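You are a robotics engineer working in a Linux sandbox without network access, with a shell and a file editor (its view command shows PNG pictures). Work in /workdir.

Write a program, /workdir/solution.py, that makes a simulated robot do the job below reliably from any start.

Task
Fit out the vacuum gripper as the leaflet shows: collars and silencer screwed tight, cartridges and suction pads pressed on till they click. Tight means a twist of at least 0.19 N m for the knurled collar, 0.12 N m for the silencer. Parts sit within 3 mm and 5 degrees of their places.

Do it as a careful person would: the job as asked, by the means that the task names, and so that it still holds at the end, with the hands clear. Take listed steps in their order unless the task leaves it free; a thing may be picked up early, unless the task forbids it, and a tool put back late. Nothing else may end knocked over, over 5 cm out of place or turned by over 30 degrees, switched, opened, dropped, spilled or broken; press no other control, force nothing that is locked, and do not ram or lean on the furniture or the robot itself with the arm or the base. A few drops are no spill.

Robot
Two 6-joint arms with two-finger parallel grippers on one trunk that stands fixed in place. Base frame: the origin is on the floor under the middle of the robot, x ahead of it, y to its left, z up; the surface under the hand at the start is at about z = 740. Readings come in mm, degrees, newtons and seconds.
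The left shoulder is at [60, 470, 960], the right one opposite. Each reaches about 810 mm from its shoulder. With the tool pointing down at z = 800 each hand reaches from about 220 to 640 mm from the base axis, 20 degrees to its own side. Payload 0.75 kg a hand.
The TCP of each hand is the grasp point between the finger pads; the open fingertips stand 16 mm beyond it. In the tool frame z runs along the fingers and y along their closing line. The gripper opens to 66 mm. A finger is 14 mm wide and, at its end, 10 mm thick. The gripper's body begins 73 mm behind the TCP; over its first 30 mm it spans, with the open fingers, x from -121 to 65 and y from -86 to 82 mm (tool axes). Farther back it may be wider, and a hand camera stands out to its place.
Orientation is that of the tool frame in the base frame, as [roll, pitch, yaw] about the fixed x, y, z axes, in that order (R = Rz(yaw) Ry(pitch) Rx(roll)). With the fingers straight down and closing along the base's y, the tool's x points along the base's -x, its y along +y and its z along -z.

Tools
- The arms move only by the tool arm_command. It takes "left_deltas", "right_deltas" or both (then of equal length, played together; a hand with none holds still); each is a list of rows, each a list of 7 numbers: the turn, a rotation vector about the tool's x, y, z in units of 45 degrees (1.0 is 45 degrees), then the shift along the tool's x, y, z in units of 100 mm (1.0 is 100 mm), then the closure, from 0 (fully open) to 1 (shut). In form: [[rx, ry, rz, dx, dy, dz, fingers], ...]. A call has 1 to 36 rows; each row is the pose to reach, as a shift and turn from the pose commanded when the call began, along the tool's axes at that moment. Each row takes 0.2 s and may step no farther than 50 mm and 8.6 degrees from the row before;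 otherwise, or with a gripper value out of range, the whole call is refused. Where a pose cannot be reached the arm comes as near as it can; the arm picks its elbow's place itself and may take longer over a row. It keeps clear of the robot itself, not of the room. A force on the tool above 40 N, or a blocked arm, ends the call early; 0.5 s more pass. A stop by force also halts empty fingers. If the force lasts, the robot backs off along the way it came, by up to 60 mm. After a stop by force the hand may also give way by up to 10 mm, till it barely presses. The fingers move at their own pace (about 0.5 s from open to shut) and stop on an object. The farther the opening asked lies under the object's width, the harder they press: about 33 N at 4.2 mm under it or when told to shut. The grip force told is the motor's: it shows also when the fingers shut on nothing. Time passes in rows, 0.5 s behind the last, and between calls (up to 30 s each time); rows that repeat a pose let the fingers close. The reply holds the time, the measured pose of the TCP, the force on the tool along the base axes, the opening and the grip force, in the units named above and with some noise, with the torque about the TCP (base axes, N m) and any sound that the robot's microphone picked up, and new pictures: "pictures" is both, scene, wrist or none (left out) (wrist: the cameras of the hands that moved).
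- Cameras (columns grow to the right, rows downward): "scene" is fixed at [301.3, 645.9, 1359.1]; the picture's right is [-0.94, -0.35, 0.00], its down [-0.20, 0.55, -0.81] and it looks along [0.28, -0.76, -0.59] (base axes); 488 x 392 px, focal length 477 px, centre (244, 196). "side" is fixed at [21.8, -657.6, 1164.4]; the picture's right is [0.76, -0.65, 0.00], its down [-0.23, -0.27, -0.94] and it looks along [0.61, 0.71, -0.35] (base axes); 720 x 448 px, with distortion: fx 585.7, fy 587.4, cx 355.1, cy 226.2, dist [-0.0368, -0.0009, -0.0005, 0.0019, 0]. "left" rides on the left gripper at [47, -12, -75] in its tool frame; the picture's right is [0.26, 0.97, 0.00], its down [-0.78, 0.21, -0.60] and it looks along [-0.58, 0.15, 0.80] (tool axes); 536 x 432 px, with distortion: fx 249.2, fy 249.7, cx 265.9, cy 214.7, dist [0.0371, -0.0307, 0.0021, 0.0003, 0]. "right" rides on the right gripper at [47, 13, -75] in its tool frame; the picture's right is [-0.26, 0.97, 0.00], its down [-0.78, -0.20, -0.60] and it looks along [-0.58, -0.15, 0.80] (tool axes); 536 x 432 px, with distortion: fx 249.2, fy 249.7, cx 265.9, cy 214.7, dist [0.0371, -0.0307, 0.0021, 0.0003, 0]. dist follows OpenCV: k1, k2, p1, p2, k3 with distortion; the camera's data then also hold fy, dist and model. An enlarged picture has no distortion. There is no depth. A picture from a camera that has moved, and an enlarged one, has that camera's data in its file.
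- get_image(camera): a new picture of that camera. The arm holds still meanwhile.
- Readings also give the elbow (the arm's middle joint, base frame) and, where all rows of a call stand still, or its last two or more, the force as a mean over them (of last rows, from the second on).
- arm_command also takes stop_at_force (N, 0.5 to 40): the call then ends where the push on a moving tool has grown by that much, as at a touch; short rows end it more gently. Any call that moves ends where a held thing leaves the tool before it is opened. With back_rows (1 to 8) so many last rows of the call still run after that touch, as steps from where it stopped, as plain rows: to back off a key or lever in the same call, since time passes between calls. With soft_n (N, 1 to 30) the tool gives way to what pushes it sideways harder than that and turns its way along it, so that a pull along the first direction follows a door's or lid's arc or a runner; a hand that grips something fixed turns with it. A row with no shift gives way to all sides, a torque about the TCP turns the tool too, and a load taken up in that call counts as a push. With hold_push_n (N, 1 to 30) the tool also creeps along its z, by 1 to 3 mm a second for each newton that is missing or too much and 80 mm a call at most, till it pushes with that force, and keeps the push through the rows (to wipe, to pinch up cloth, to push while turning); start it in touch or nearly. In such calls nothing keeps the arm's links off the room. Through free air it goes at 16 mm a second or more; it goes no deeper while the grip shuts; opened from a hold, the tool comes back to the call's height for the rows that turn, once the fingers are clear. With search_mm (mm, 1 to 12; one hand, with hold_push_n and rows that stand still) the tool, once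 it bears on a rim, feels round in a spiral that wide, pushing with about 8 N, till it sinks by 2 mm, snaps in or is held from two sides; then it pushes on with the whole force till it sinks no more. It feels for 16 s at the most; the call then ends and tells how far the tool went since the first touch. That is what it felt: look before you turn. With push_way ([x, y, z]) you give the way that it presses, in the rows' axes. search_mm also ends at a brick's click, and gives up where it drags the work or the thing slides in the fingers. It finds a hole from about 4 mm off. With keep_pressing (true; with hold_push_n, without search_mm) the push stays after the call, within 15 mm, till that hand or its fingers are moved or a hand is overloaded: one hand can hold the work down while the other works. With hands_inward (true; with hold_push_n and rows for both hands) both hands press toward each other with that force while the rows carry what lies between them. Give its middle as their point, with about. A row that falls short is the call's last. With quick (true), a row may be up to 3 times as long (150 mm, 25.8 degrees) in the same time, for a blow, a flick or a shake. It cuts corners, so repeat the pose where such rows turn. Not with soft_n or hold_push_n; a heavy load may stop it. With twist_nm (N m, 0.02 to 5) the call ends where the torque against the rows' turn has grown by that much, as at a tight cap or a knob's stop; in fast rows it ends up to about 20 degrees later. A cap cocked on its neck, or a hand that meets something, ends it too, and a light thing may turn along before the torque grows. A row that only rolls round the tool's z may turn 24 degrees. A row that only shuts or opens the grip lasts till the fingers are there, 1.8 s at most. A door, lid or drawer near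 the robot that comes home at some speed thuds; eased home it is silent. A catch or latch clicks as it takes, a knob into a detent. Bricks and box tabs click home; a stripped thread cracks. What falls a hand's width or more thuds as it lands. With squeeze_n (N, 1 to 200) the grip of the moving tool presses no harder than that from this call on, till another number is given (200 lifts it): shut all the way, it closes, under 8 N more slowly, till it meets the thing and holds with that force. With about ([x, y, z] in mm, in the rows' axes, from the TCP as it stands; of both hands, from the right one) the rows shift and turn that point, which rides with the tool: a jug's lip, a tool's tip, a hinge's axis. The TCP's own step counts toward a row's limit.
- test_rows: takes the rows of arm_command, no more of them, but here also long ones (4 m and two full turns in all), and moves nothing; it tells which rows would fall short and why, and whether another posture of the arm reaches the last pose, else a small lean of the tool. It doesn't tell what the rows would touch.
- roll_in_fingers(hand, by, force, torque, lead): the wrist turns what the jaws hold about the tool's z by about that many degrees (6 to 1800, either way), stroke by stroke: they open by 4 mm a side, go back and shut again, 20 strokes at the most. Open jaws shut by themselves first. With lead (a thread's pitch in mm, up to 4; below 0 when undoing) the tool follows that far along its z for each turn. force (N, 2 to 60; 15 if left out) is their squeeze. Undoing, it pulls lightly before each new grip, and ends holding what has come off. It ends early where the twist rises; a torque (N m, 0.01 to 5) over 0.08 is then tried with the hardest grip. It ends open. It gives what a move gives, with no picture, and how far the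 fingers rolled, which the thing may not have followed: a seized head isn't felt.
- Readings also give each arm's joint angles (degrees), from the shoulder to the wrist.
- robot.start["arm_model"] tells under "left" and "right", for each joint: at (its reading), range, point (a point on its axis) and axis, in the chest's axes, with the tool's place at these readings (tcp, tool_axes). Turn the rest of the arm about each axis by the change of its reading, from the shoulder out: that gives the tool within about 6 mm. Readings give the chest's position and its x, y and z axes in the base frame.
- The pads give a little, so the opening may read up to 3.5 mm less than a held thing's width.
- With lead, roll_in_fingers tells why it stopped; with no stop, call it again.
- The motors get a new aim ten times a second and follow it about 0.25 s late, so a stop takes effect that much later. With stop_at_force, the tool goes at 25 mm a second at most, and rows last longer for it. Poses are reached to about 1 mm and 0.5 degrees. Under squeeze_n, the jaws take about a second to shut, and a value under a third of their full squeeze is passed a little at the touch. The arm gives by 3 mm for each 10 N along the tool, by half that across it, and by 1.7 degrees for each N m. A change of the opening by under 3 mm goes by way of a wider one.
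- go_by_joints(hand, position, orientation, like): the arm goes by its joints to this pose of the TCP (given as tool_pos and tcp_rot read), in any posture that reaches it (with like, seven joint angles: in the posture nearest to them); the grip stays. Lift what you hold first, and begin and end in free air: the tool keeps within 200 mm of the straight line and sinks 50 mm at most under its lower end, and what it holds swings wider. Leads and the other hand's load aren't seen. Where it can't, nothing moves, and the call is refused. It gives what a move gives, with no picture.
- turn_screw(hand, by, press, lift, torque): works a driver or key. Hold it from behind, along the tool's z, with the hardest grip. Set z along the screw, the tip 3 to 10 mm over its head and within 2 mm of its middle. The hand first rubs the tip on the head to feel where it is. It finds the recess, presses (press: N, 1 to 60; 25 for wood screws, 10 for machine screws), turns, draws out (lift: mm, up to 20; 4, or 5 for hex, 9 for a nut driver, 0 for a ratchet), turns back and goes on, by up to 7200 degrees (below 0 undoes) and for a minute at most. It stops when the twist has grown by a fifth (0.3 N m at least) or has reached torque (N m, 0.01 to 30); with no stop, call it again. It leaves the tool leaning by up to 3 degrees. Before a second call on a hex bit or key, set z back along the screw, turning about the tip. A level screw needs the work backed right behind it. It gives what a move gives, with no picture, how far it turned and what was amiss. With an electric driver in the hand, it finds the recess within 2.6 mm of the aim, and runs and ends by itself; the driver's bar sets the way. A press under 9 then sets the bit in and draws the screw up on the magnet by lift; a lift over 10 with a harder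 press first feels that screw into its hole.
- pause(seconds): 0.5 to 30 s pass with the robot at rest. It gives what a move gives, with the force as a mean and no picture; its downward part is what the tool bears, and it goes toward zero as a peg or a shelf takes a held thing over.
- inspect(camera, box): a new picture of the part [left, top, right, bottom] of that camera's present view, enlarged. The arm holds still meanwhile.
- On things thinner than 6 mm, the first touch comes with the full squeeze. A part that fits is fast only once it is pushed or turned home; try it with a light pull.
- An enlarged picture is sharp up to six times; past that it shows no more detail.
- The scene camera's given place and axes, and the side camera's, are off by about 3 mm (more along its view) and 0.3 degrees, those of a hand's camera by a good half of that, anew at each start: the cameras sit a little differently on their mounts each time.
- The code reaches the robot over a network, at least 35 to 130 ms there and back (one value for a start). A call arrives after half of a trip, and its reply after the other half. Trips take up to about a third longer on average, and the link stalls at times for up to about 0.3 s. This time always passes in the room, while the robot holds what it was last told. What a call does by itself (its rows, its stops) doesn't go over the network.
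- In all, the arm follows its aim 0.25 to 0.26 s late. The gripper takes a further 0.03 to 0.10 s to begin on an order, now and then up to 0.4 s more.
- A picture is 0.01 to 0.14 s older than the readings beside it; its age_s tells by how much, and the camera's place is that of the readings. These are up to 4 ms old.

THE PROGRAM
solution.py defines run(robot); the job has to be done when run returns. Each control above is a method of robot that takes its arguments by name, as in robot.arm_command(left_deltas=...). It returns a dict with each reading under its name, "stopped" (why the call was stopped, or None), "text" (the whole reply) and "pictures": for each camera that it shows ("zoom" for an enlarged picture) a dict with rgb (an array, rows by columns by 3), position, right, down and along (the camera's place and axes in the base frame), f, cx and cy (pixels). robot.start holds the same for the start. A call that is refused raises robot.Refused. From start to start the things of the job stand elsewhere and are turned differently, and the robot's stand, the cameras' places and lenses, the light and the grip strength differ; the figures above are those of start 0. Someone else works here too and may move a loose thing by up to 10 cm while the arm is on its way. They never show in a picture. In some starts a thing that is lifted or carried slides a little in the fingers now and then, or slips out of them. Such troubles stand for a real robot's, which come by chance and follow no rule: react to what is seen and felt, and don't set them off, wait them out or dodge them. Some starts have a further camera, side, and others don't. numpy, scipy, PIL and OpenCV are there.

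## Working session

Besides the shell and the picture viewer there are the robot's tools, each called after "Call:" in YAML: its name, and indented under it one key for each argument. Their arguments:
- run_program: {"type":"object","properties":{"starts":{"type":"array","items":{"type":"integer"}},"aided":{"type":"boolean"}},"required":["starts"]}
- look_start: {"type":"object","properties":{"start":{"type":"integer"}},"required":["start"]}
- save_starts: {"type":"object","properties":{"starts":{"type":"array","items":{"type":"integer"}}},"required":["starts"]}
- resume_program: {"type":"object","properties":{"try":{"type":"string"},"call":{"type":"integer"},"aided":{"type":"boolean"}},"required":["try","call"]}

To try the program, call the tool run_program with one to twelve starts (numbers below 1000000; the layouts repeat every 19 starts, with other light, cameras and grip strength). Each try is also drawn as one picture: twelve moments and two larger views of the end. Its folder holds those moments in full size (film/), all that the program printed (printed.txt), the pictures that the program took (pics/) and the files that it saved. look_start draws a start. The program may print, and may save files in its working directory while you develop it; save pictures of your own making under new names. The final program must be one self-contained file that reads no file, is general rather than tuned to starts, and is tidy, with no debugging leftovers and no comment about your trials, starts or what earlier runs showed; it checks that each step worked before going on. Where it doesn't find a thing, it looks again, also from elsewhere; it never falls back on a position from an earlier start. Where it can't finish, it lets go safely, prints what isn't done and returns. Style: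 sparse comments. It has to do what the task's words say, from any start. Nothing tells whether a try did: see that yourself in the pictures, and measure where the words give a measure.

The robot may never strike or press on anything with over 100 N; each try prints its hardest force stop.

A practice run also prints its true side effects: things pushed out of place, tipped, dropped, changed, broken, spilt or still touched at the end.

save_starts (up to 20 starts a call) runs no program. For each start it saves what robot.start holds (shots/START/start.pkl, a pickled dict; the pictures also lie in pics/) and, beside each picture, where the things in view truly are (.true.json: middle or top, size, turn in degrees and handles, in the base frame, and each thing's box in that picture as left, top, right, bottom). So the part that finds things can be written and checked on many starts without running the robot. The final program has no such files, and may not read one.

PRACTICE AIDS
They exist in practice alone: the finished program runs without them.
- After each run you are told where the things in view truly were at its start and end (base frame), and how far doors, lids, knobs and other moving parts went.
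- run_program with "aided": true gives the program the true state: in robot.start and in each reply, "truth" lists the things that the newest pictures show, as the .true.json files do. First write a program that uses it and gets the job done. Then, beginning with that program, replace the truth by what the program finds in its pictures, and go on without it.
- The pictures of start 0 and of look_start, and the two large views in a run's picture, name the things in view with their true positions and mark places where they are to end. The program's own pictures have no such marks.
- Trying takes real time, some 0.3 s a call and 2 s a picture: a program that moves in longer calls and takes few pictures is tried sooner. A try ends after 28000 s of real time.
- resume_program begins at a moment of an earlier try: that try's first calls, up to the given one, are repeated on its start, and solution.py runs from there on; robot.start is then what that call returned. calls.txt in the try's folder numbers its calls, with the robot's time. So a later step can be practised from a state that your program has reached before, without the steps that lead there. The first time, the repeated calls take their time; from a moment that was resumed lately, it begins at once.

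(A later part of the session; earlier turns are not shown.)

```bash
cd /workdir; for s in 0 1 3 4 7 8 10 11 12 13 15 16; do echo "--- $s"; grep -E "TROUBLE|SEEK|SEARCH|found|END|thud|done False|entered False|Traceback" runs/019_start$s/out.txt | cut -c1-230 | head -24; done
```

```text
--- 0
#725 t1174 TROUBLE stopped in row 17 (right hand): the held thing left the tool; the commanded pose is now the measured one ['tighten', 'screw', 'roll', 'play']
#1165 t1831 END [] [('large', 3)]
--- 1
#41 t85   entered False [ 1.6  1.3 -2.6]
#42 t103 SEEK ol's z of: [170.0, -170.0] | the right tool went since the first touch: [-0.5, -0.9, -2.1] | chest position: [0.0, 1.2, 960.6] | chest axes: [[1.0, 0.0, 0.0001], [0.0, 1.0, -0.0001], [-0.0001, 0.0001, 1.0]]
#45 t105   entered False [ 2.4  2.4 -3. ]
#1114 t1682 END [] [('large', 3), ('eject', 3)]
--- 3
#675 t1151 TROUBLE stopped in row 16 (right hand): the held thing left the tool; the commanded pose is now the measured one ['tighten', 'screw', 'roll', 'play']
#1103 t1818 END [] [('small', 3), ('eject', 3)]
--- 4
#121 t203   entered False [ 0.1  0.6 -0.1]
#122 t207 SEEK .7] | chest axes: [[1.0, 0.0, 0.0001], [0.0, 1.0, 0.0], [-0.0001, 0.0, 1.0]] | stopped in row 3 (right hand): it sank and bears again, or is held from two sides; the commanded pose is now the measured one
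#912 t1481   entered False [-0.2 -0.7 -1.8]
#913 t1487 SEEK es: [[1.0, 0.0, 0.0001], [0.0, 1.0, 0.0], [-0.0001, 0.0, 1.0]] | heard: snap | stopped in row 3 (right hand): it sank and bears again, or is held from two sides; the commanded pose is now the measured one
#994 t1580 END [] [('large', 4), ('eject', 3)]
--- 7
#963 t1531 END [] [('large', 3), ('large', 3), ('small', 4)]
--- 8
#1097 t1805 END [] []
--- 10
#43 t86   entered False [ 2.2  1.4 -3.1]
#44 t104 SEEK ool's z of: [170.0, -170.0] | the right tool went since the first touch: [0.0, 0.1, -2.0] | chest position: [0.0, -0.8, 959.1] | chest axes: [[1.0, 0.0, -0.0002], [0.0, 1.0, -0.0004], [0.0002, 0.0004, 1.0]]
#884 t1571 TROUBLE the right hand met something ['fetch', 'grasp', 'pinch', 'lower']
#1041 t1778 END [] [('eject', 3)]
--- 11
#48 t93 TROUBLE the silencer is not seen in its place ['deliver', 'check']
#56 t107 SEARCH silencer [514.6  19.6 801.3]
#57 t107   found [382.2  57.6 750. ] [ 0.9 -0.5  0. ] None [([400.0, 46.0, 750.0], 91)]
#68 t126 TROUBLE the fingers did not close on the silencer ['fetch', 'grasp', 'pinch']
#78 t140 SEARCH silencer [381.5  58.1 750. ]
#79 t140   found [397.1  59.5 750. ] [ 0.6 -0.8  0. ] None [([408.0, 39.0, 750.0], 91)]
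#109 t182   entered False [ 0.3 -0.4  4.2]
#110 t199 SEEK tool's z of: [150.0, -230.0] | the left tool went since the first touch: [-0.5, 1.7, 0.0] | chest position: [-0.0, 0.1, 959.2] | chest axes: [[1.0, 0.0, 0.0003], [0.0, 1.0, -0.0001], [-0.0003, 0.0001, 1.0]]
#110 t199   entered False [-0.4  0.9  4.3]
#118 t209 TROUBLE stopped in row 9 (left hand): the force on the tool passed its limit at 44 N (the readings are from after the stop); the commanded pose is now the measured one ['deliver', 'insert', 'line', 'drive', 'play']
#125 t220 !! thud stopped in row 21 (left hand): the held thing left the tool; the commanded pose is now the measured one
#125 t220 TROUBLE stopped in row 21 (left hand): the held thing left the tool; the commanded pose is now the measured one ['deliver', 'insert', 'bring', 'travel', 'drive', 'play']
#129 t228 SEARCH silencer [511.9  23.2 943.4]
#130 t228   found [575.3 -46.2 750. ] [-0.  1.  0.] None [([570.0, -20.0, 750.0], 91)]
#130 t228 TROUBLE no way to bring a silencer ['fetch', 'route']
#132 t246 TROUBLE no way to bring a silencer ['fetch', 'route']
#134 t261 TROUBLE no way to bring a silencer ['fetch', 'route']
#136 t275 TROUBLE no way to bring a silencer ['fetch', 'route']
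#136 t275 done False
#163 t331   entered False [ 1.3  0.6 -1.9]
#164 t335 SEEK .0, 0.0001], [-0.0002, -0.0001, 1.0]] | stops so far: 1, the hardest at 44 N | stopped in row 3 (right hand): it sank and bears again, or is held from two sides; the commanded pose is now the measured one
#166 t336   entered False [  2.3   1.6 -11. ]
#171 t342 TROUBLE stopped in row 2 (right hand): the force on the tool passed its limit at 40 N (the readings are from after the stop); the commanded pose is now the measured one ['deliver', 'insert', 'lift', 'shift', 'play']
#196 t368   entered False [ 1.   0.2 -1.7]
--- 12
#586 t847 TROUBLE stopped in row 8 (left hand): the held thing left the tool; the commanded pose is now the measured one ['deliver', 'insert', 'bring', 'travel', 'drive', 'play']
#590 t853 SEARCH collar [440.7 323.2 908.3]
#591 t853   found [437.6 322.4 754. ] [0. 0. 1.] sleeve board [([439.0, 321.0, 760.0], 0), ([418.0, 265.0, 760.0], 0), ([460.0, 208.0, 832.0], 0), ([366.0, 285.0, 760.0], 0)]
#1191 t1785 END [] [('large', 3), ('small', 3)]
--- 13
#42 t88   entered False [ 1.7  1.5 -2.7]
#43 t106 SEEK ol's z of: [170.0, -170.0] | the right tool went since the first touch: [-0.2, -0.2, -0.5] | chest position: [0.7, 0.1, 959.6] | chest axes: [[1.0, 0.0, -0.0002], [0.0, 1.0, -0.0003], [0.0002, 0.0003, 1.0]]
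#45 t107   entered False [ 2.5  2.4 -3.1]
#64 t126   entered False [ 2.1  1.5 -3. ]
#65 t144 SEEK the tool's z of: [170.0, -170.0] | the right tool went since the first touch: [-0.2, -0.2, -0.3] | chest position: [0.6, -0.1, 959.6] | chest axes: [[1.0, 0.0, 0.0], [0.0, 1.0, -0.0001], [0.0, 0.0001, 1.0]]
#68 t146   entered False [ 2.1  1.8 -3.1]
#81 t161   entered False [ 2.1  1.5 -0.1]
#82 t178 SEEK rn about the tool's z of: [170.0, -170.0] | the right tool went since the first touch: [0.5, 1.1, -1.2] | chest position: [0.6, -0.2, 959.6] | chest axes: [[1.0, 0.0, 0.0], [0.0, 1.0, 0.0], [0.0, 0.0, 1.0]]
#85 t181   entered False [ 3.   2.1 -2.5]
#99 t196   entered False [ 2.2  1.5 -3. ]
#100 t213 SEEK ol's z of: [170.0, -170.0] | the right tool went since the first touch: [0.0, -0.4, -0.6] | chest position: [0.5, -0.1, 959.6] | chest axes: [[1.0, 0.0, 0.0001], [0.0, 1.0, -0.0001], [-0.0001, 0.0001, 1.0]]
#103 t216   entered False [ 2.3  1.3 -2.8]
#111 t226 TROUBLE the silencer does not go in ['deliver', 'insert']
#129 t247   entered False [4.4 3.8 1.7]
#130 t265 SEEK the tool's z of: [170.0, -170.0] | the right tool went since the first touch: [-5.2, -6.2, -3.8] | chest position: [0.6, -0.1, 959.6] | chest axes: [[1.0, 0.0, 0.0], [0.0, 1.0, -0.0001], [0.0, 0.0001, 1.0]]
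#132 t267   entered False [ 0.5 -0.3 -0. ]
#149 t287   entered False [1.1 1.2 5.4]
#150 t304 SEEK l's z of: [170.0, -170.0] | the right tool went since the first touch: [-2.4, -2.9, -6.2] | chest position: [0.3, -0.4, 959.6] | chest axes: [[1.0, 0.0, 0.0003], [0.0, 1.0, 0.0002], [-0.0003, -0.0002, 1.0]]
#153 t307   entered False [2.9 2.7 4.2]
#169 t328   entered False [0.4 0.3 3.7]
#170 t333 SEEK .2, 959.6] | chest axes: [[1.0, 0.0, 0.0], [0.0, 1.0, 0.0], [0.0, 0.0, 1.0]] | stopped in row 3 (right hand): it sank and bears again, or is held from two sides; the commanded pose is now the measured one
#171 t334   entered False [-1.1 -1.9 -5.7]
#197 t367 TROUBLE the silencer is not seen in its place ['deliver', 'check']
#204 t378 SEARCH silencer [514.   17.9 801. ]
--- 15
#113 t199   entered False [ 1.  -0.3  0.1]
#114 t203 SEEK .9] | chest axes: [[1.0, 0.0, 0.0001], [0.0, 1.0, 0.0], [-0.0001, 0.0, 1.0]] | stopped in row 3 (right hand): it sank and bears again, or is held from two sides; the commanded pose is now the measured one
#490 t602 done False
#902 t1226 TROUBLE the collar is not where it was ['fetch', 'grasp', 'pinch', 'see']
#914 t1245 SEARCH collar [341.1  33.8 754. ]
#915 t1245   found [341.1  33.8 754. ] [0. 0. 1.] sleeve board [([341.0, 90.0, 760.0], 0), ([352.0, 34.0, 766.0], 90), ([310.0, -42.0, 832.0], 0), ([410.0, -42.0, 832.0], 0)]
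#918 t1258 TROUBLE the collar is not where it was ['fetch', 'grasp', 'see']
#931 t1278 SEARCH collar [341.   33.9 754. ]
#932 t1278   found [341.   33.9 754. ] [0. 0. 1.] sleeve board [([341.0, 90.0, 760.0], 0), ([352.0, 34.0, 766.0], 90), ([310.0, -42.0, 832.0], 0), ([410.0, -42.0, 832.0], 0)]
#935 t1292 TROUBLE the collar is not where it was ['fetch', 'grasp', 'see']
#947 t1310 SEARCH collar [341.   33.9 754. ]
#948 t1310   found [341.   33.9 754. ] [0. 0. 1.] sleeve board [([341.0, 90.0, 760.0], 0), ([352.0, 34.0, 766.0], 90), ([310.0, -42.0, 832.0], 0), ([410.0, -42.0, 832.0], 0)]
#951 t1324 TROUBLE the collar is not where it was ['fetch', 'grasp', 'see']
#963 t1344 SEARCH collar [341.   33.9 754. ]
#964 t1344   found [341.   33.9 754. ] [0. 0. 1.] sleeve board [([341.0, 90.0, 760.0], 0), ([352.0, 34.0, 766.0], 90), ([310.0, -42.0, 832.0], 0), ([410.0, -42.0, 832.0], 0)]
#967 t1357 TROUBLE the collar is not where it was ['fetch', 'grasp', 'see']
#979 t1376 SEARCH collar [341.   33.9 754. ]
#980 t1376   found [341.   33.9 754. ] [0. 0. 1.] sleeve board [([341.0, 90.0, 760.0], 0), ([352.0, 34.0, 766.0], 90), ([310.0, -42.0, 832.0], 0), ([410.0, -42.0, 832.0], 0)]
#983 t1389 TROUBLE the collar is not where it was ['fetch', 'grasp', 'see']
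#995 t1408 SEARCH collar [341.1  33.9 754. ]
#996 t1408   found [341.1  33.9 754. ] [0. 0. 1.] sleeve board [([341.0, 90.0, 760.0], 0), ([352.0, 34.0, 766.0], 90), ([310.0, -42.0, 832.0], 0), ([410.0, -42.0, 832.0], 0)]
#999 t1422 TROUBLE the collar is not where it was ['fetch', 'grasp', 'see']
#1011 t1440 SEARCH collar [341.1  33.8 754. ]
#1012 t1440   found [341.1  33.8 754. ] [0. 0. 1.] sleeve board [([341.0, 90.0, 760.0], 0), ([352.0, 34.0, 766.0], 90), ([310.0, -42.0, 832.0], 0), ([410.0, -42.0, 832.0], 0)]
--- 16
#502 t655 done False
#1207 t1850   entered False [ 0.1 -0.1 -2.5]
#1208 t1858 SEEK chest axes: [[1.0, 0.0, 0.0], [0.0, 1.0, 0.0], [0.0, 0.0, 1.0]] | heard: snap | stopped in row 3 (left hand): it sank and bears again, or is held from two sides; the commanded pose is now the measured one
#1411 t2146 END ['silencer'] [('large', 3)]
```

```bash
cd /workdir && cat src/i_hand.py src/f_arm.py
```

```text
# ---------------------------------------------------------------- handling

class Hand(Arm):
    """An arm that picks up, fits and screws, looking as it goes."""

    def __init__(self, robot, side, bench):
        super().__init__(robot, side)
        self.bench = bench
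        out = np.sign(self.shoulder[1]) * 60 * DEG
        self.rest = frame(lean(out, 0), self.shoulder + rot(UP * out) @ (250, 0, 80))

    def at(self, point):
        return apply(self.pose, point)

    @property
    def foot(self):
        return self.hold[:3, 3]

    def grips(self, part):
        return -6 < self.opening - PARTS[part.kind].width < 4

    def gape(self, part):
        self.closure = 1 - (PARTS[part.kind].width + GAPE) / SPAN

    def travel(self, T, above=0.0):
        """Goes up, over and down to that height above T."""
        up = self.joints_along(shaft(self, self.pose)[1:], self.q)
        down = self.joints_along(shaft(self, raised(T, above))[1:], self.solve(self.drawn_in(raised(T, above))))[::-1]
        far = np.linalg.norm(gap(self.true(up[-1])[0], self.true(down[0])[0])[:3])
        n = int(max(far / 38, abs(up[-1] - down[0]).max() / (7 * DEG))) + 2
        self.drive(up[1:] + list(np.linspace(up[-1], down[0], n)[1:]) + down[1:])

    def park(self):
        if np.linalg.norm(gap(self.pose, self.rest)[:3]) > 50:
            self.travel(self.rest)

    def approach(self, T, above):
        """Comes to that height above T, by the short way if it is close by."""
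        if np.linalg.norm((self.at(PINCH) - apply(T, PINCH))[:2]) < 15:
            self.line(raised(self.pose, max(apply(T, PINCH)[2] + above + 12 - self.at(PINCH)[2], 0)))
            self.line(raised(T, above + 12))
        else:
            self.travel(T, above + 25)
            self.bench.look(self)
        self.line(raised(T, above))

    def lower(self, point, goal, within=0.8, tries=12, under=3.0):
        """Comes down till the point (tool axes) is at goal, or that little under it, steering it in on the way."""
        for _ in range(tries):
            miss = goal - self.at(point)
            if -1.2 < miss[2] < under and np.linalg.norm(miss[:2]) < within or self.push > 7 and miss[2] > -4:
                break
            if self.push > 13:
                raise Trouble("the %s hand met something" % self.side)
            dz = np.clip(0.7 * miss[2], -12, 0) if miss[2] < under - 1 else 0.5 * miss[2]
            self.shift(point, np.r_[0.9 * miss[:2], dz])

    def lift(self, height):
        """Rises plumb, in short steps."""
        goal = self.at(PINCH) + UP * height
        for _ in range(int(height / 5) + 2):
            miss = goal - self.at(PINCH)
            if miss[2] > 3:
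                self.shift(PINCH, np.r_[0.8 * miss[:2], min(miss[2], 6 if miss[2] > height - 10 else 14)], 1.0)

    def sink(self, goal, force, past=4.0, click=False):
        """Lowers the held part till it pushes that hard, clicks, or is that far past goal."""
        for _ in range(26):
            miss = goal - self.at(self.foot)
            if self.push > force or miss[2] > past or click and self.clicked:
                break
            if self.push < 5:
                self.shift(self.foot, np.r_[0.8 * miss[:2], np.clip(0.4 * miss[2], -8, -2.5)])
            else:
                self.shift(self.foot, np.r_[np.clip(miss[:2], -2, 2), -3.5], 0)

    def seek(self):
        """Feels round on a rim till the held part sinks in."""
        down = self.pose[:3, :3].T @ -UP
        self.play([self.aim] * 3, hold_push_n=7, search_mm=4, push_way=down.tolist())

    def ease(self):
        """Takes the push off what the hand bears on."""
        if self.push > 4:
            self.play([(self.aim + self.q) / 2, self.q])
        for _ in range(3):
            if self.push > 5:
                self.shift(PINCH, UP * self.push, 0)

    def regard(self):
        view = self.picture()
        self.bench.look(self, view)
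        if not self.bench.look_at_grip(self, view) and not self.grips(self.held):
            raise Trouble("the %s has left the fingers" % self.held.kind)

    def see(self, part):
        if self.bench.look(self).get(part, 0) < 0.25:
            self.bench.lose(part)
            raise Trouble("the %s is not where it was" % part.kind)

    def pinch(self, part, T, height):
        """Comes down on the part, with the tool turned as in T, and shuts the fingers at that height on it."""
        over = PARTS[part.kind].height - height
        self.line(pinch_pose(apply(part.pose, UP * height) + UP * (over + 14), T[:3, :3]))
        self.see(part)
        point = apply(part.pose, UP * height)
        point[2] = max(point[2], part.pose[2, 3] + tip_depth(T) + 0.5)
        self.lower(PINCH, point + UP * (over + 3), 1.8)
        self.lower(PINCH, point)
        self.ease()
        self.fingers(0, squeeze_n=200)
        if not self.grips(part):
            self.bench.lose(part)
            raise Trouble("the fingers did not close on the %s" % part.kind)
        self.held, self.hold = part, inv(self.pose) @ part.pose
        self.hold[1, 3] -= apply(self.hold, UP * height)[1]
        self.bench.things.remove(part)
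        self.clicked = False

    def upright(self, foot):
        """The pose in which the held part stands upright at foot."""
        R = rot(np.cross((self.pose @ self.hold)[:3, 2], UP)) @ self.pose[:3, :3]
        return pinch_pose(foot, R, self.foot)

    def bring(self, foot, T):
        """Carries the part, upright, to just above foot."""
        self.travel(pinch_pose(foot, T[:3, :3], self.foot), 38)
        self.regard()
        self.line(self.upright(foot + UP * 14), 8)
        self.regard()

    def let_go(self, place, base=None):
        part = self.held
        self.ease()
        self.held = None
        self.bench.put(part, place, base)
        self.fingers(PARTS[part.kind].width + GAPE)

    def set_down(self, foot, T):
        self.bring(foot, T)
        self.lower(self.foot, foot + UP * 3, 3)
        self.sink(foot, 5.5)
        self.let_go(frame(None, self.at(self.foot) * [1, 1, 0] + UP * TABLE))

    def entered(self, seat):
        """Whether the held part is in its hole or on its post. In doubt it looks."""
        spec = PARTS[seat.kind]
        mouth = seat.point(spec.mouth)
        off = self.at(self.foot) - mouth
        if self.clicked or off[2] < -5 and np.linalg.norm(off[:2]) < 2 and spec.mouth - spec.rest > 5:
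            return True
        if off[2] > -1:
            return False
        self.ease()
        self.regard()
        off = self.at(self.foot) - mouth
        return off[2] < -min(3.0, 0.6 * (spec.mouth - spec.rest)) and np.linalg.norm(off[:2]) < 2

    def insert(self, seat, T):
        """Starts the held part into its hole or onto its post."""
        mouth = seat.point(PARTS[seat.kind].mouth)
        self.bring(mouth, T)
        for _ in range(4):
            self.clicked = False
            self.lower(self.foot, mouth + UP * 3.5, under=np.inf)
            self.sink(mouth, 5.5, 5.5)
            if self.entered(seat):
                return
            self.seek()
            if self.entered(seat):
                return
            self.ease()
            self.lift(16)
            self.regard()
            self.line(self.upright(mouth + UP * 12), 6)
            self.regard()
        raise Trouble("the %s does not go in" % seat.kind)

    def press(self, seat):
        """Takes the held part down to where it rests, or till it clicks, and lets go."""
        spec = PARTS[seat.kind]
        if spec.clicks:
            self.sink(seat.point(spec.rest), 26, 8, click=True)
        self.sink(seat.point(spec.rest), 12 if spec.clicks else 7)
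        seat.part = self.held
        self.let_go(flat(*seat.at, 0, max(self.at(self.foot)[2] - TABLE, TOP + spec.rest)), self.bench.frame)

    def straighten(self, seat):
        """Moves the top of the held part over its seat, and lets go."""
        spec = PARTS[seat.kind]
        top = apply(self.hold, UP * spec.height)
        self.lower(top, np.r_[seat.point(0)[:2], self.at(top)[2]], 0.5, 6)
        seat.part = self.held
        self.let_go(flat(*seat.at, 0, TOP + spec.home), self.bench.frame)

    def gauge(self, part):
        """Rises clear of the fitted part and looks how it sits."""
        spec = PARTS[part.kind]
        self.line(raised(self.pose, apply(part.pose, UP * (spec.height + 16))[2] - self.at(PINCH)[2]), 8)
        return self.bench.gauge(self, part)

    def screw(self, part):
        """Runs the part down its thread, stroke by stroke, and tightens it. True once it is tight."""
        spec = PARTS[part.kind]
        _, T, half = screw_plan(self.bench, self, part, apply(part.pose, UP * spec.turn_at))
        self.gape(part)
        self.approach(T, spec.height - spec.turn_at + 14)
        if not self.bench.gauge(self, part):
            self.see(part)
        firm = 0
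        for stroke in range(int(spec.turns * 360 / half) + 8):
            if stroke:
                self.roll(-min(half, 45) if firm else -half, 23)
            self.lower(ROLL_POINT, apply(part.pose, UP * spec.turn_at), 1.4, 6)
            start = self.rolled
            self.fingers(0, squeeze_n=200 if firm else spec.light)
            if not self.grips(part):
                raise Trouble("the fingers did not close on the %s" % part.kind)
            stopped = self.roll(45, 3, spec.twist) if firm else self.roll(half, 15, 0.4 * spec.twist)
            firm = firm + 1 if stopped else 0
            part.place[2, 3] = max(part.place[2, 3] - (self.rolled - start) / 380 * spec.pitch, TOP + spec.home)
            self.fingers(spec.width + GAPE - 2)
            off = (apply(part.pose, UP * spec.turn_at) - self.at(ROLL_POINT)) * [1, 1, 0]
            if np.linalg.norm(off) > 3.5:
                self.lower(ROLL_POINT, self.at(ROLL_POINT) + off, 2, 4)
            if firm > 2:
                break
        self.roll(0, 23)
        return firm > 2

    def withdraw(self):
        """Backs off upward after a mishap. It keeps a part that it still holds."""
        self.ease()
        self.play([self.aim])
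        if self.held and not self.grips(self.held):
            self.held.place, self.held.base = self.pose @ self.hold, None
            self.bench.lose(self.held)
            self.held = None
        if not self.held and self.closure == 1 and self.opening > 5:
            self.fingers(self.opening + GAPE)
        if self.at(PINCH)[2] < TRAVEL - 30:
            self.lift(25)
            self.line(raised(self.pose, TRAVEL - self.at(PINCH)[2]), 20)

# ---------------------------------------------------------------- arms

# Friction lets each joint lag its command by PLAY; its weight adds SAG times as much.
PLAY = np.array([0.16, 0.98, 0.38, 0.1, 0.2, 0.17]) * DEG
SAG = np.array([0, 1.2, 1.0, 0, 0.2, 0])
LOCAL = np.array([1.2, 1.2, 1.2, 0.4 * DEG, 0.4 * DEG, 0.4 * DEG])
FINE = [0, 1, 4]
SPAN = 66.0
REACH, STEADY_REACH = 599.0, 583.0
WRIST = np.array([0.0, 0.0, -200.0])


class Trouble(Exception):
    """A step that did not work."""


def cross_matrix(v):
    return np.array([[0, -v[2], v[1]], [v[2], 0, -v[0]], [-v[1], v[0], 0]])


def lean(heading, tilt):
    """Fingers down, their tips tilted away along heading, the camera on the near side."""
    return rot(UP * heading) @ rot([0, np.pi - tilt, 0])


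def raised(T, height):
    return frame(T[:3, :3], T[:3, 3] + UP * height)


def between(A, B, mm, degrees):
    d = gap(B, A)
    n = int(max(np.linalg.norm(d[:3]) / mm, np.linalg.norm(d[3:]) / (degrees * DEG))) + 1
    return [nudge(A, d * (k + 1) / n) for k in range(n)]


class Chain:
    """The arm as its motors reckon it."""

    def __init__(self, model, chest):
        self.joints = [k for k, (lo, hi) in enumerate(model["range"]) if hi > lo]
        self.at, self.range = (np.radians(model[k])[self.joints] for k in ("at", "range"))
        self.points = apply(chest, model["point"])[self.joints]
        self.axes = unit(np.array(model["axis"])[self.joints] @ chest[:3, :3].T)
        self.tool = chest @ frame(Rotation.from_matrix(np.transpose(model["tool_axes"])).as_matrix(), model["tcp"])

    def forward(self, q):
        """The tool's pose and its Jacobian."""
        R, t, axes, points = np.eye(3), np.zeros(3), np.zeros((6, 3)), np.zeros((6, 3))
        for k in range(6):
            axes[k], points[k] = R @ self.axes[k], R @ self.points[k] + t
            R = R @ rot(self.axes[k] * (q[k] - self.at[k]))
            t = points[k] - R @ self.points[k]
        T = frame(R, t) @ self.tool
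        return T, np.vstack([np.cross(axes, T[:3, 3] - points).T, axes.T])


class Arm:
    """Moves one hand to true poses: takes up the play in its joints and learns how its readings err."""

    def __init__(self, robot, side):
        start = robot.start
        self.robot, self.side = robot, side
        self.chain = Chain(start["arm_model"][side], frame(np.transpose(start["chest axes"]), start["chest position"]))
        self.q = self.aim = np.radians(start[side + "_joint angles"])[self.chain.joints]
        self.closure = 0.0
        self.error = np.zeros(15)
        self.doubt = np.diag(np.r_[np.array([1.5, 1.5, 1.5, 2.5, 2.5, 2.5]) * DEG, 7, 7, 4, LOCAL] ** 2)
        self.read(start)
        told = frame(Rotation.from_euler("xyz", start[side + "_tcp_rot"], degrees=True).as_matrix(),
                     start[side + "_tool_pos"])
        self.mount = inv(told) @ View(start["pictures"][side]).pose
        self.roll_way = np.sign(self.chain.axes[5] @ self.chain.tool[:3, 2])
        self.held = self.hold = None
        self.clicked = False

    def read(self, reply):
        q = np.radians(reply[self.side + "_joint angles"])[self.chain.joints]
        self.forget(abs(q - self.q))
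        self.q, self.opening = q, reply[self.side + "_opening"]
        self.push = reply[self.side + "_wrist_force"][2]
        if self.push < 5:
            self.aim = np.clip(self.aim, q - self.slack(q), q + self.slack(q))
        self.twist = -self.chain.forward(q)[0][:3, 2] @ reply[self.side + "_ft_torque"]

    def forget(self, travel):
        kept = np.exp(-np.linalg.norm(travel * [3, 3, 3, 2, 2, 1]) - 0.02 * (travel.max() > 0.2 * DEG))
        fade = np.r_[np.ones(9), np.full(6, kept)]
        self.error *= fade
        self.doubt = self.doubt * np.outer(fade, fade) + np.diag(
            np.r_[travel * 0.01 * DEG * [1, 1, 1, 2, 2, 0.2], 0, 0, 0, (1 - kept ** 2) * LOCAL ** 2])

    def true(self, q):
        T, J = self.chain.forward(q + self.error[:6])
        return nudge(T, self.error[9:] + np.r_[self.error[6:9], 0, 0, 0]), J

    @property
    def pose(self):
        return self.true(self.q)[0]

    @property
    def shoulder(self):
        return self.chain.points[1] + self.error[6:9]

    @property
    def rolled(self):
        return self.roll_way * self.q[5] / DEG

    def eye_doubt(self):
        """The camera's pose, how it hangs on the errors, and its covariance."""
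        T, J = self.true(self.q)
        eye, shift = T @ self.mount, np.eye(6)
        shift[:3, 3:] = -cross_matrix(eye[:3, 3] - T[:3, 3])
        H = shift @ np.c_[J, np.eye(6)[:, :3], np.eye(6)]
        return eye, H, H @ self.doubt @ H.T

    def learn(self, seen, spread):
        """Takes in where a picture has put the camera."""
        for _ in range(3):
            eye, H, S = self.eye_doubt()
            K = self.doubt @ H.T @ np.linalg.inv(S)
            self.error += K @ gap(seen, eye)
        self.doubt -= K @ (S - np.linalg.inv(np.linalg.inv(spread) + np.linalg.inv(S))) @ K.T

    def stretch(self, T):
        return np.linalg.norm(apply(T, WRIST) - self.shoulder)

    def drawn_in(self, T):
        """T, moved level towards the shoulder as far as the reach asks for."""
        d = apply(T, WRIST) - self.shoulder
        over = max(np.hypot(*d[:2]) - np.sqrt(REACH ** 2 - d[2] ** 2), 0)
        return frame(T[:3, :3], T[:3, 3] - over * unit(d * [1, 1, 0]))

    def solve(self, T, q=None):
        """Joint angles for T, near q or else in the arm's usual posture."""
        if q is None:
            out = apply(T, WRIST) - self.shoulder
            turn = np.arctan2(out[1], out[0])
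            q = np.array([turn * np.sign(self.chain.axes[0][2]), 0.4, 1.3, 0, 1.3, 0])
            q[5] = self.roll_way * rotvec(self.chain.forward(q)[0][:3, :3].T @ T[:3, :3])[2]
        for _ in range(25):
            at, J = self.true(q)
            miss = gap(T, at)
            if np.linalg.norm(miss * [1, 1, 1, 200, 200, 200]) < 0.02:
                return q
            step = np.linalg.lstsq(J, miss, rcond=None)[0]
            q = np.clip(q + step * min(1, 0.25 / abs(step).max()), *self.chain.range.T)
        raise Trouble("the %s hand cannot reach there" % self.side)

    def slack(self, q):
        out = np.hypot(*(apply(self.chain.forward(q)[0], WRIST) - self.chain.points[1])[:2])
        return PLAY * [1, out / 530, 1, 1, 1, 1]

    def play(self, aims, **options):
        """Commands these joint angles, one after the other."""
        goals = [self.chain.forward(aim - SAG * self.slack(aim))[0] for aim in [self.aim, *aims]]
        poses = goals[:1]
        for goal in goals[1:]:
            poses += between(poses[-1], goal, 48, 23.5 if "twist_nm" in options else 8.4)
        self.aim = aims[-1]
        for k in range(0, len(poses) - 1, 36):
            steps = [inv(poses[k]) @ T for T in poses[k + 1:k + 37]]
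            rows = [[*map(float, np.r_[rotvec(T[:3, :3]) / (45 * DEG), T[:3, 3] / 100]), self.closure] for T in steps]
            reply = self.robot.arm_command(**{self.side + "_deltas": rows}, **options)
            self.read(reply)
            self.clicked |= any(sound in str(reply.get("heard")) for sound in ("snap", "click"))
            if reply["stopped"]:
                self.aim = self.q + SAG * self.slack(self.q)
                if "search_mm" not in options and "torque grew" not in reply["stopped"]:
                    raise Trouble(reply["stopped"])
        return reply

    def drive(self, path):
        """Goes through joint angles, each joint led by its play."""
        reached, aims = self.q, [self.aim]
        for q in path:
            moves = abs(q - reached) > 0.025 * DEG
            aims.append(np.where(moves, q + self.slack(q) * np.sign(q - reached), aims[-1]))
            reached = np.where(moves, q, reached)
        self.play(aims[1:])

    def joints_along(self, poses, q):
        path = [q]
        for T in poses:
            path.append(self.solve(T, path[-1]))
        return path

    def line(self, T, mm=10.0):
        self.drive(self.joints_along(between(self.pose, self.drawn_in(T), mm, 5), self.q)[1:])

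    def shift(self, point, step, lead=0.9):
        """Moves a point (tool axes) a little, by waist, shoulder and wrist alone."""
        T, J = self.true(self.q)
        J = J[:3] - cross_matrix(T[:3, :3] @ point) @ J[3:]
        by = np.zeros(6)
        by[FINE] = np.linalg.solve(J[:, FINE], step)
        slack = self.slack(self.q)
        way = np.sign(by) * (abs(by) > 0.2 * slack)
        start = self.aim + lead * way * np.clip(slack - way * (self.aim - self.q), 0, 2 * slack)
        self.play([start + by / 2, start + by])

    def roll(self, to, pace, twist=5.0):
        """Rolls the wrist alone to that angle. True if the twist ended it."""
        by = np.eye(6)[5] * self.roll_way * (to - self.rolled) * DEG
        n = int(min(abs(to - self.rolled) / pace + 1, 36))
        return bool(self.play([self.aim + by * (k + 1) / n for k in range(n)], twist_nm=twist)["stopped"])

    def fingers(self, opening, **options):
        self.closure = float(np.clip(1 - opening / SPAN, 0, 1))
        self.play([self.aim], **options)

    def picture(self):
        return View(self.play([self.aim], pictures="wrist")["pictures"][self.side])
```

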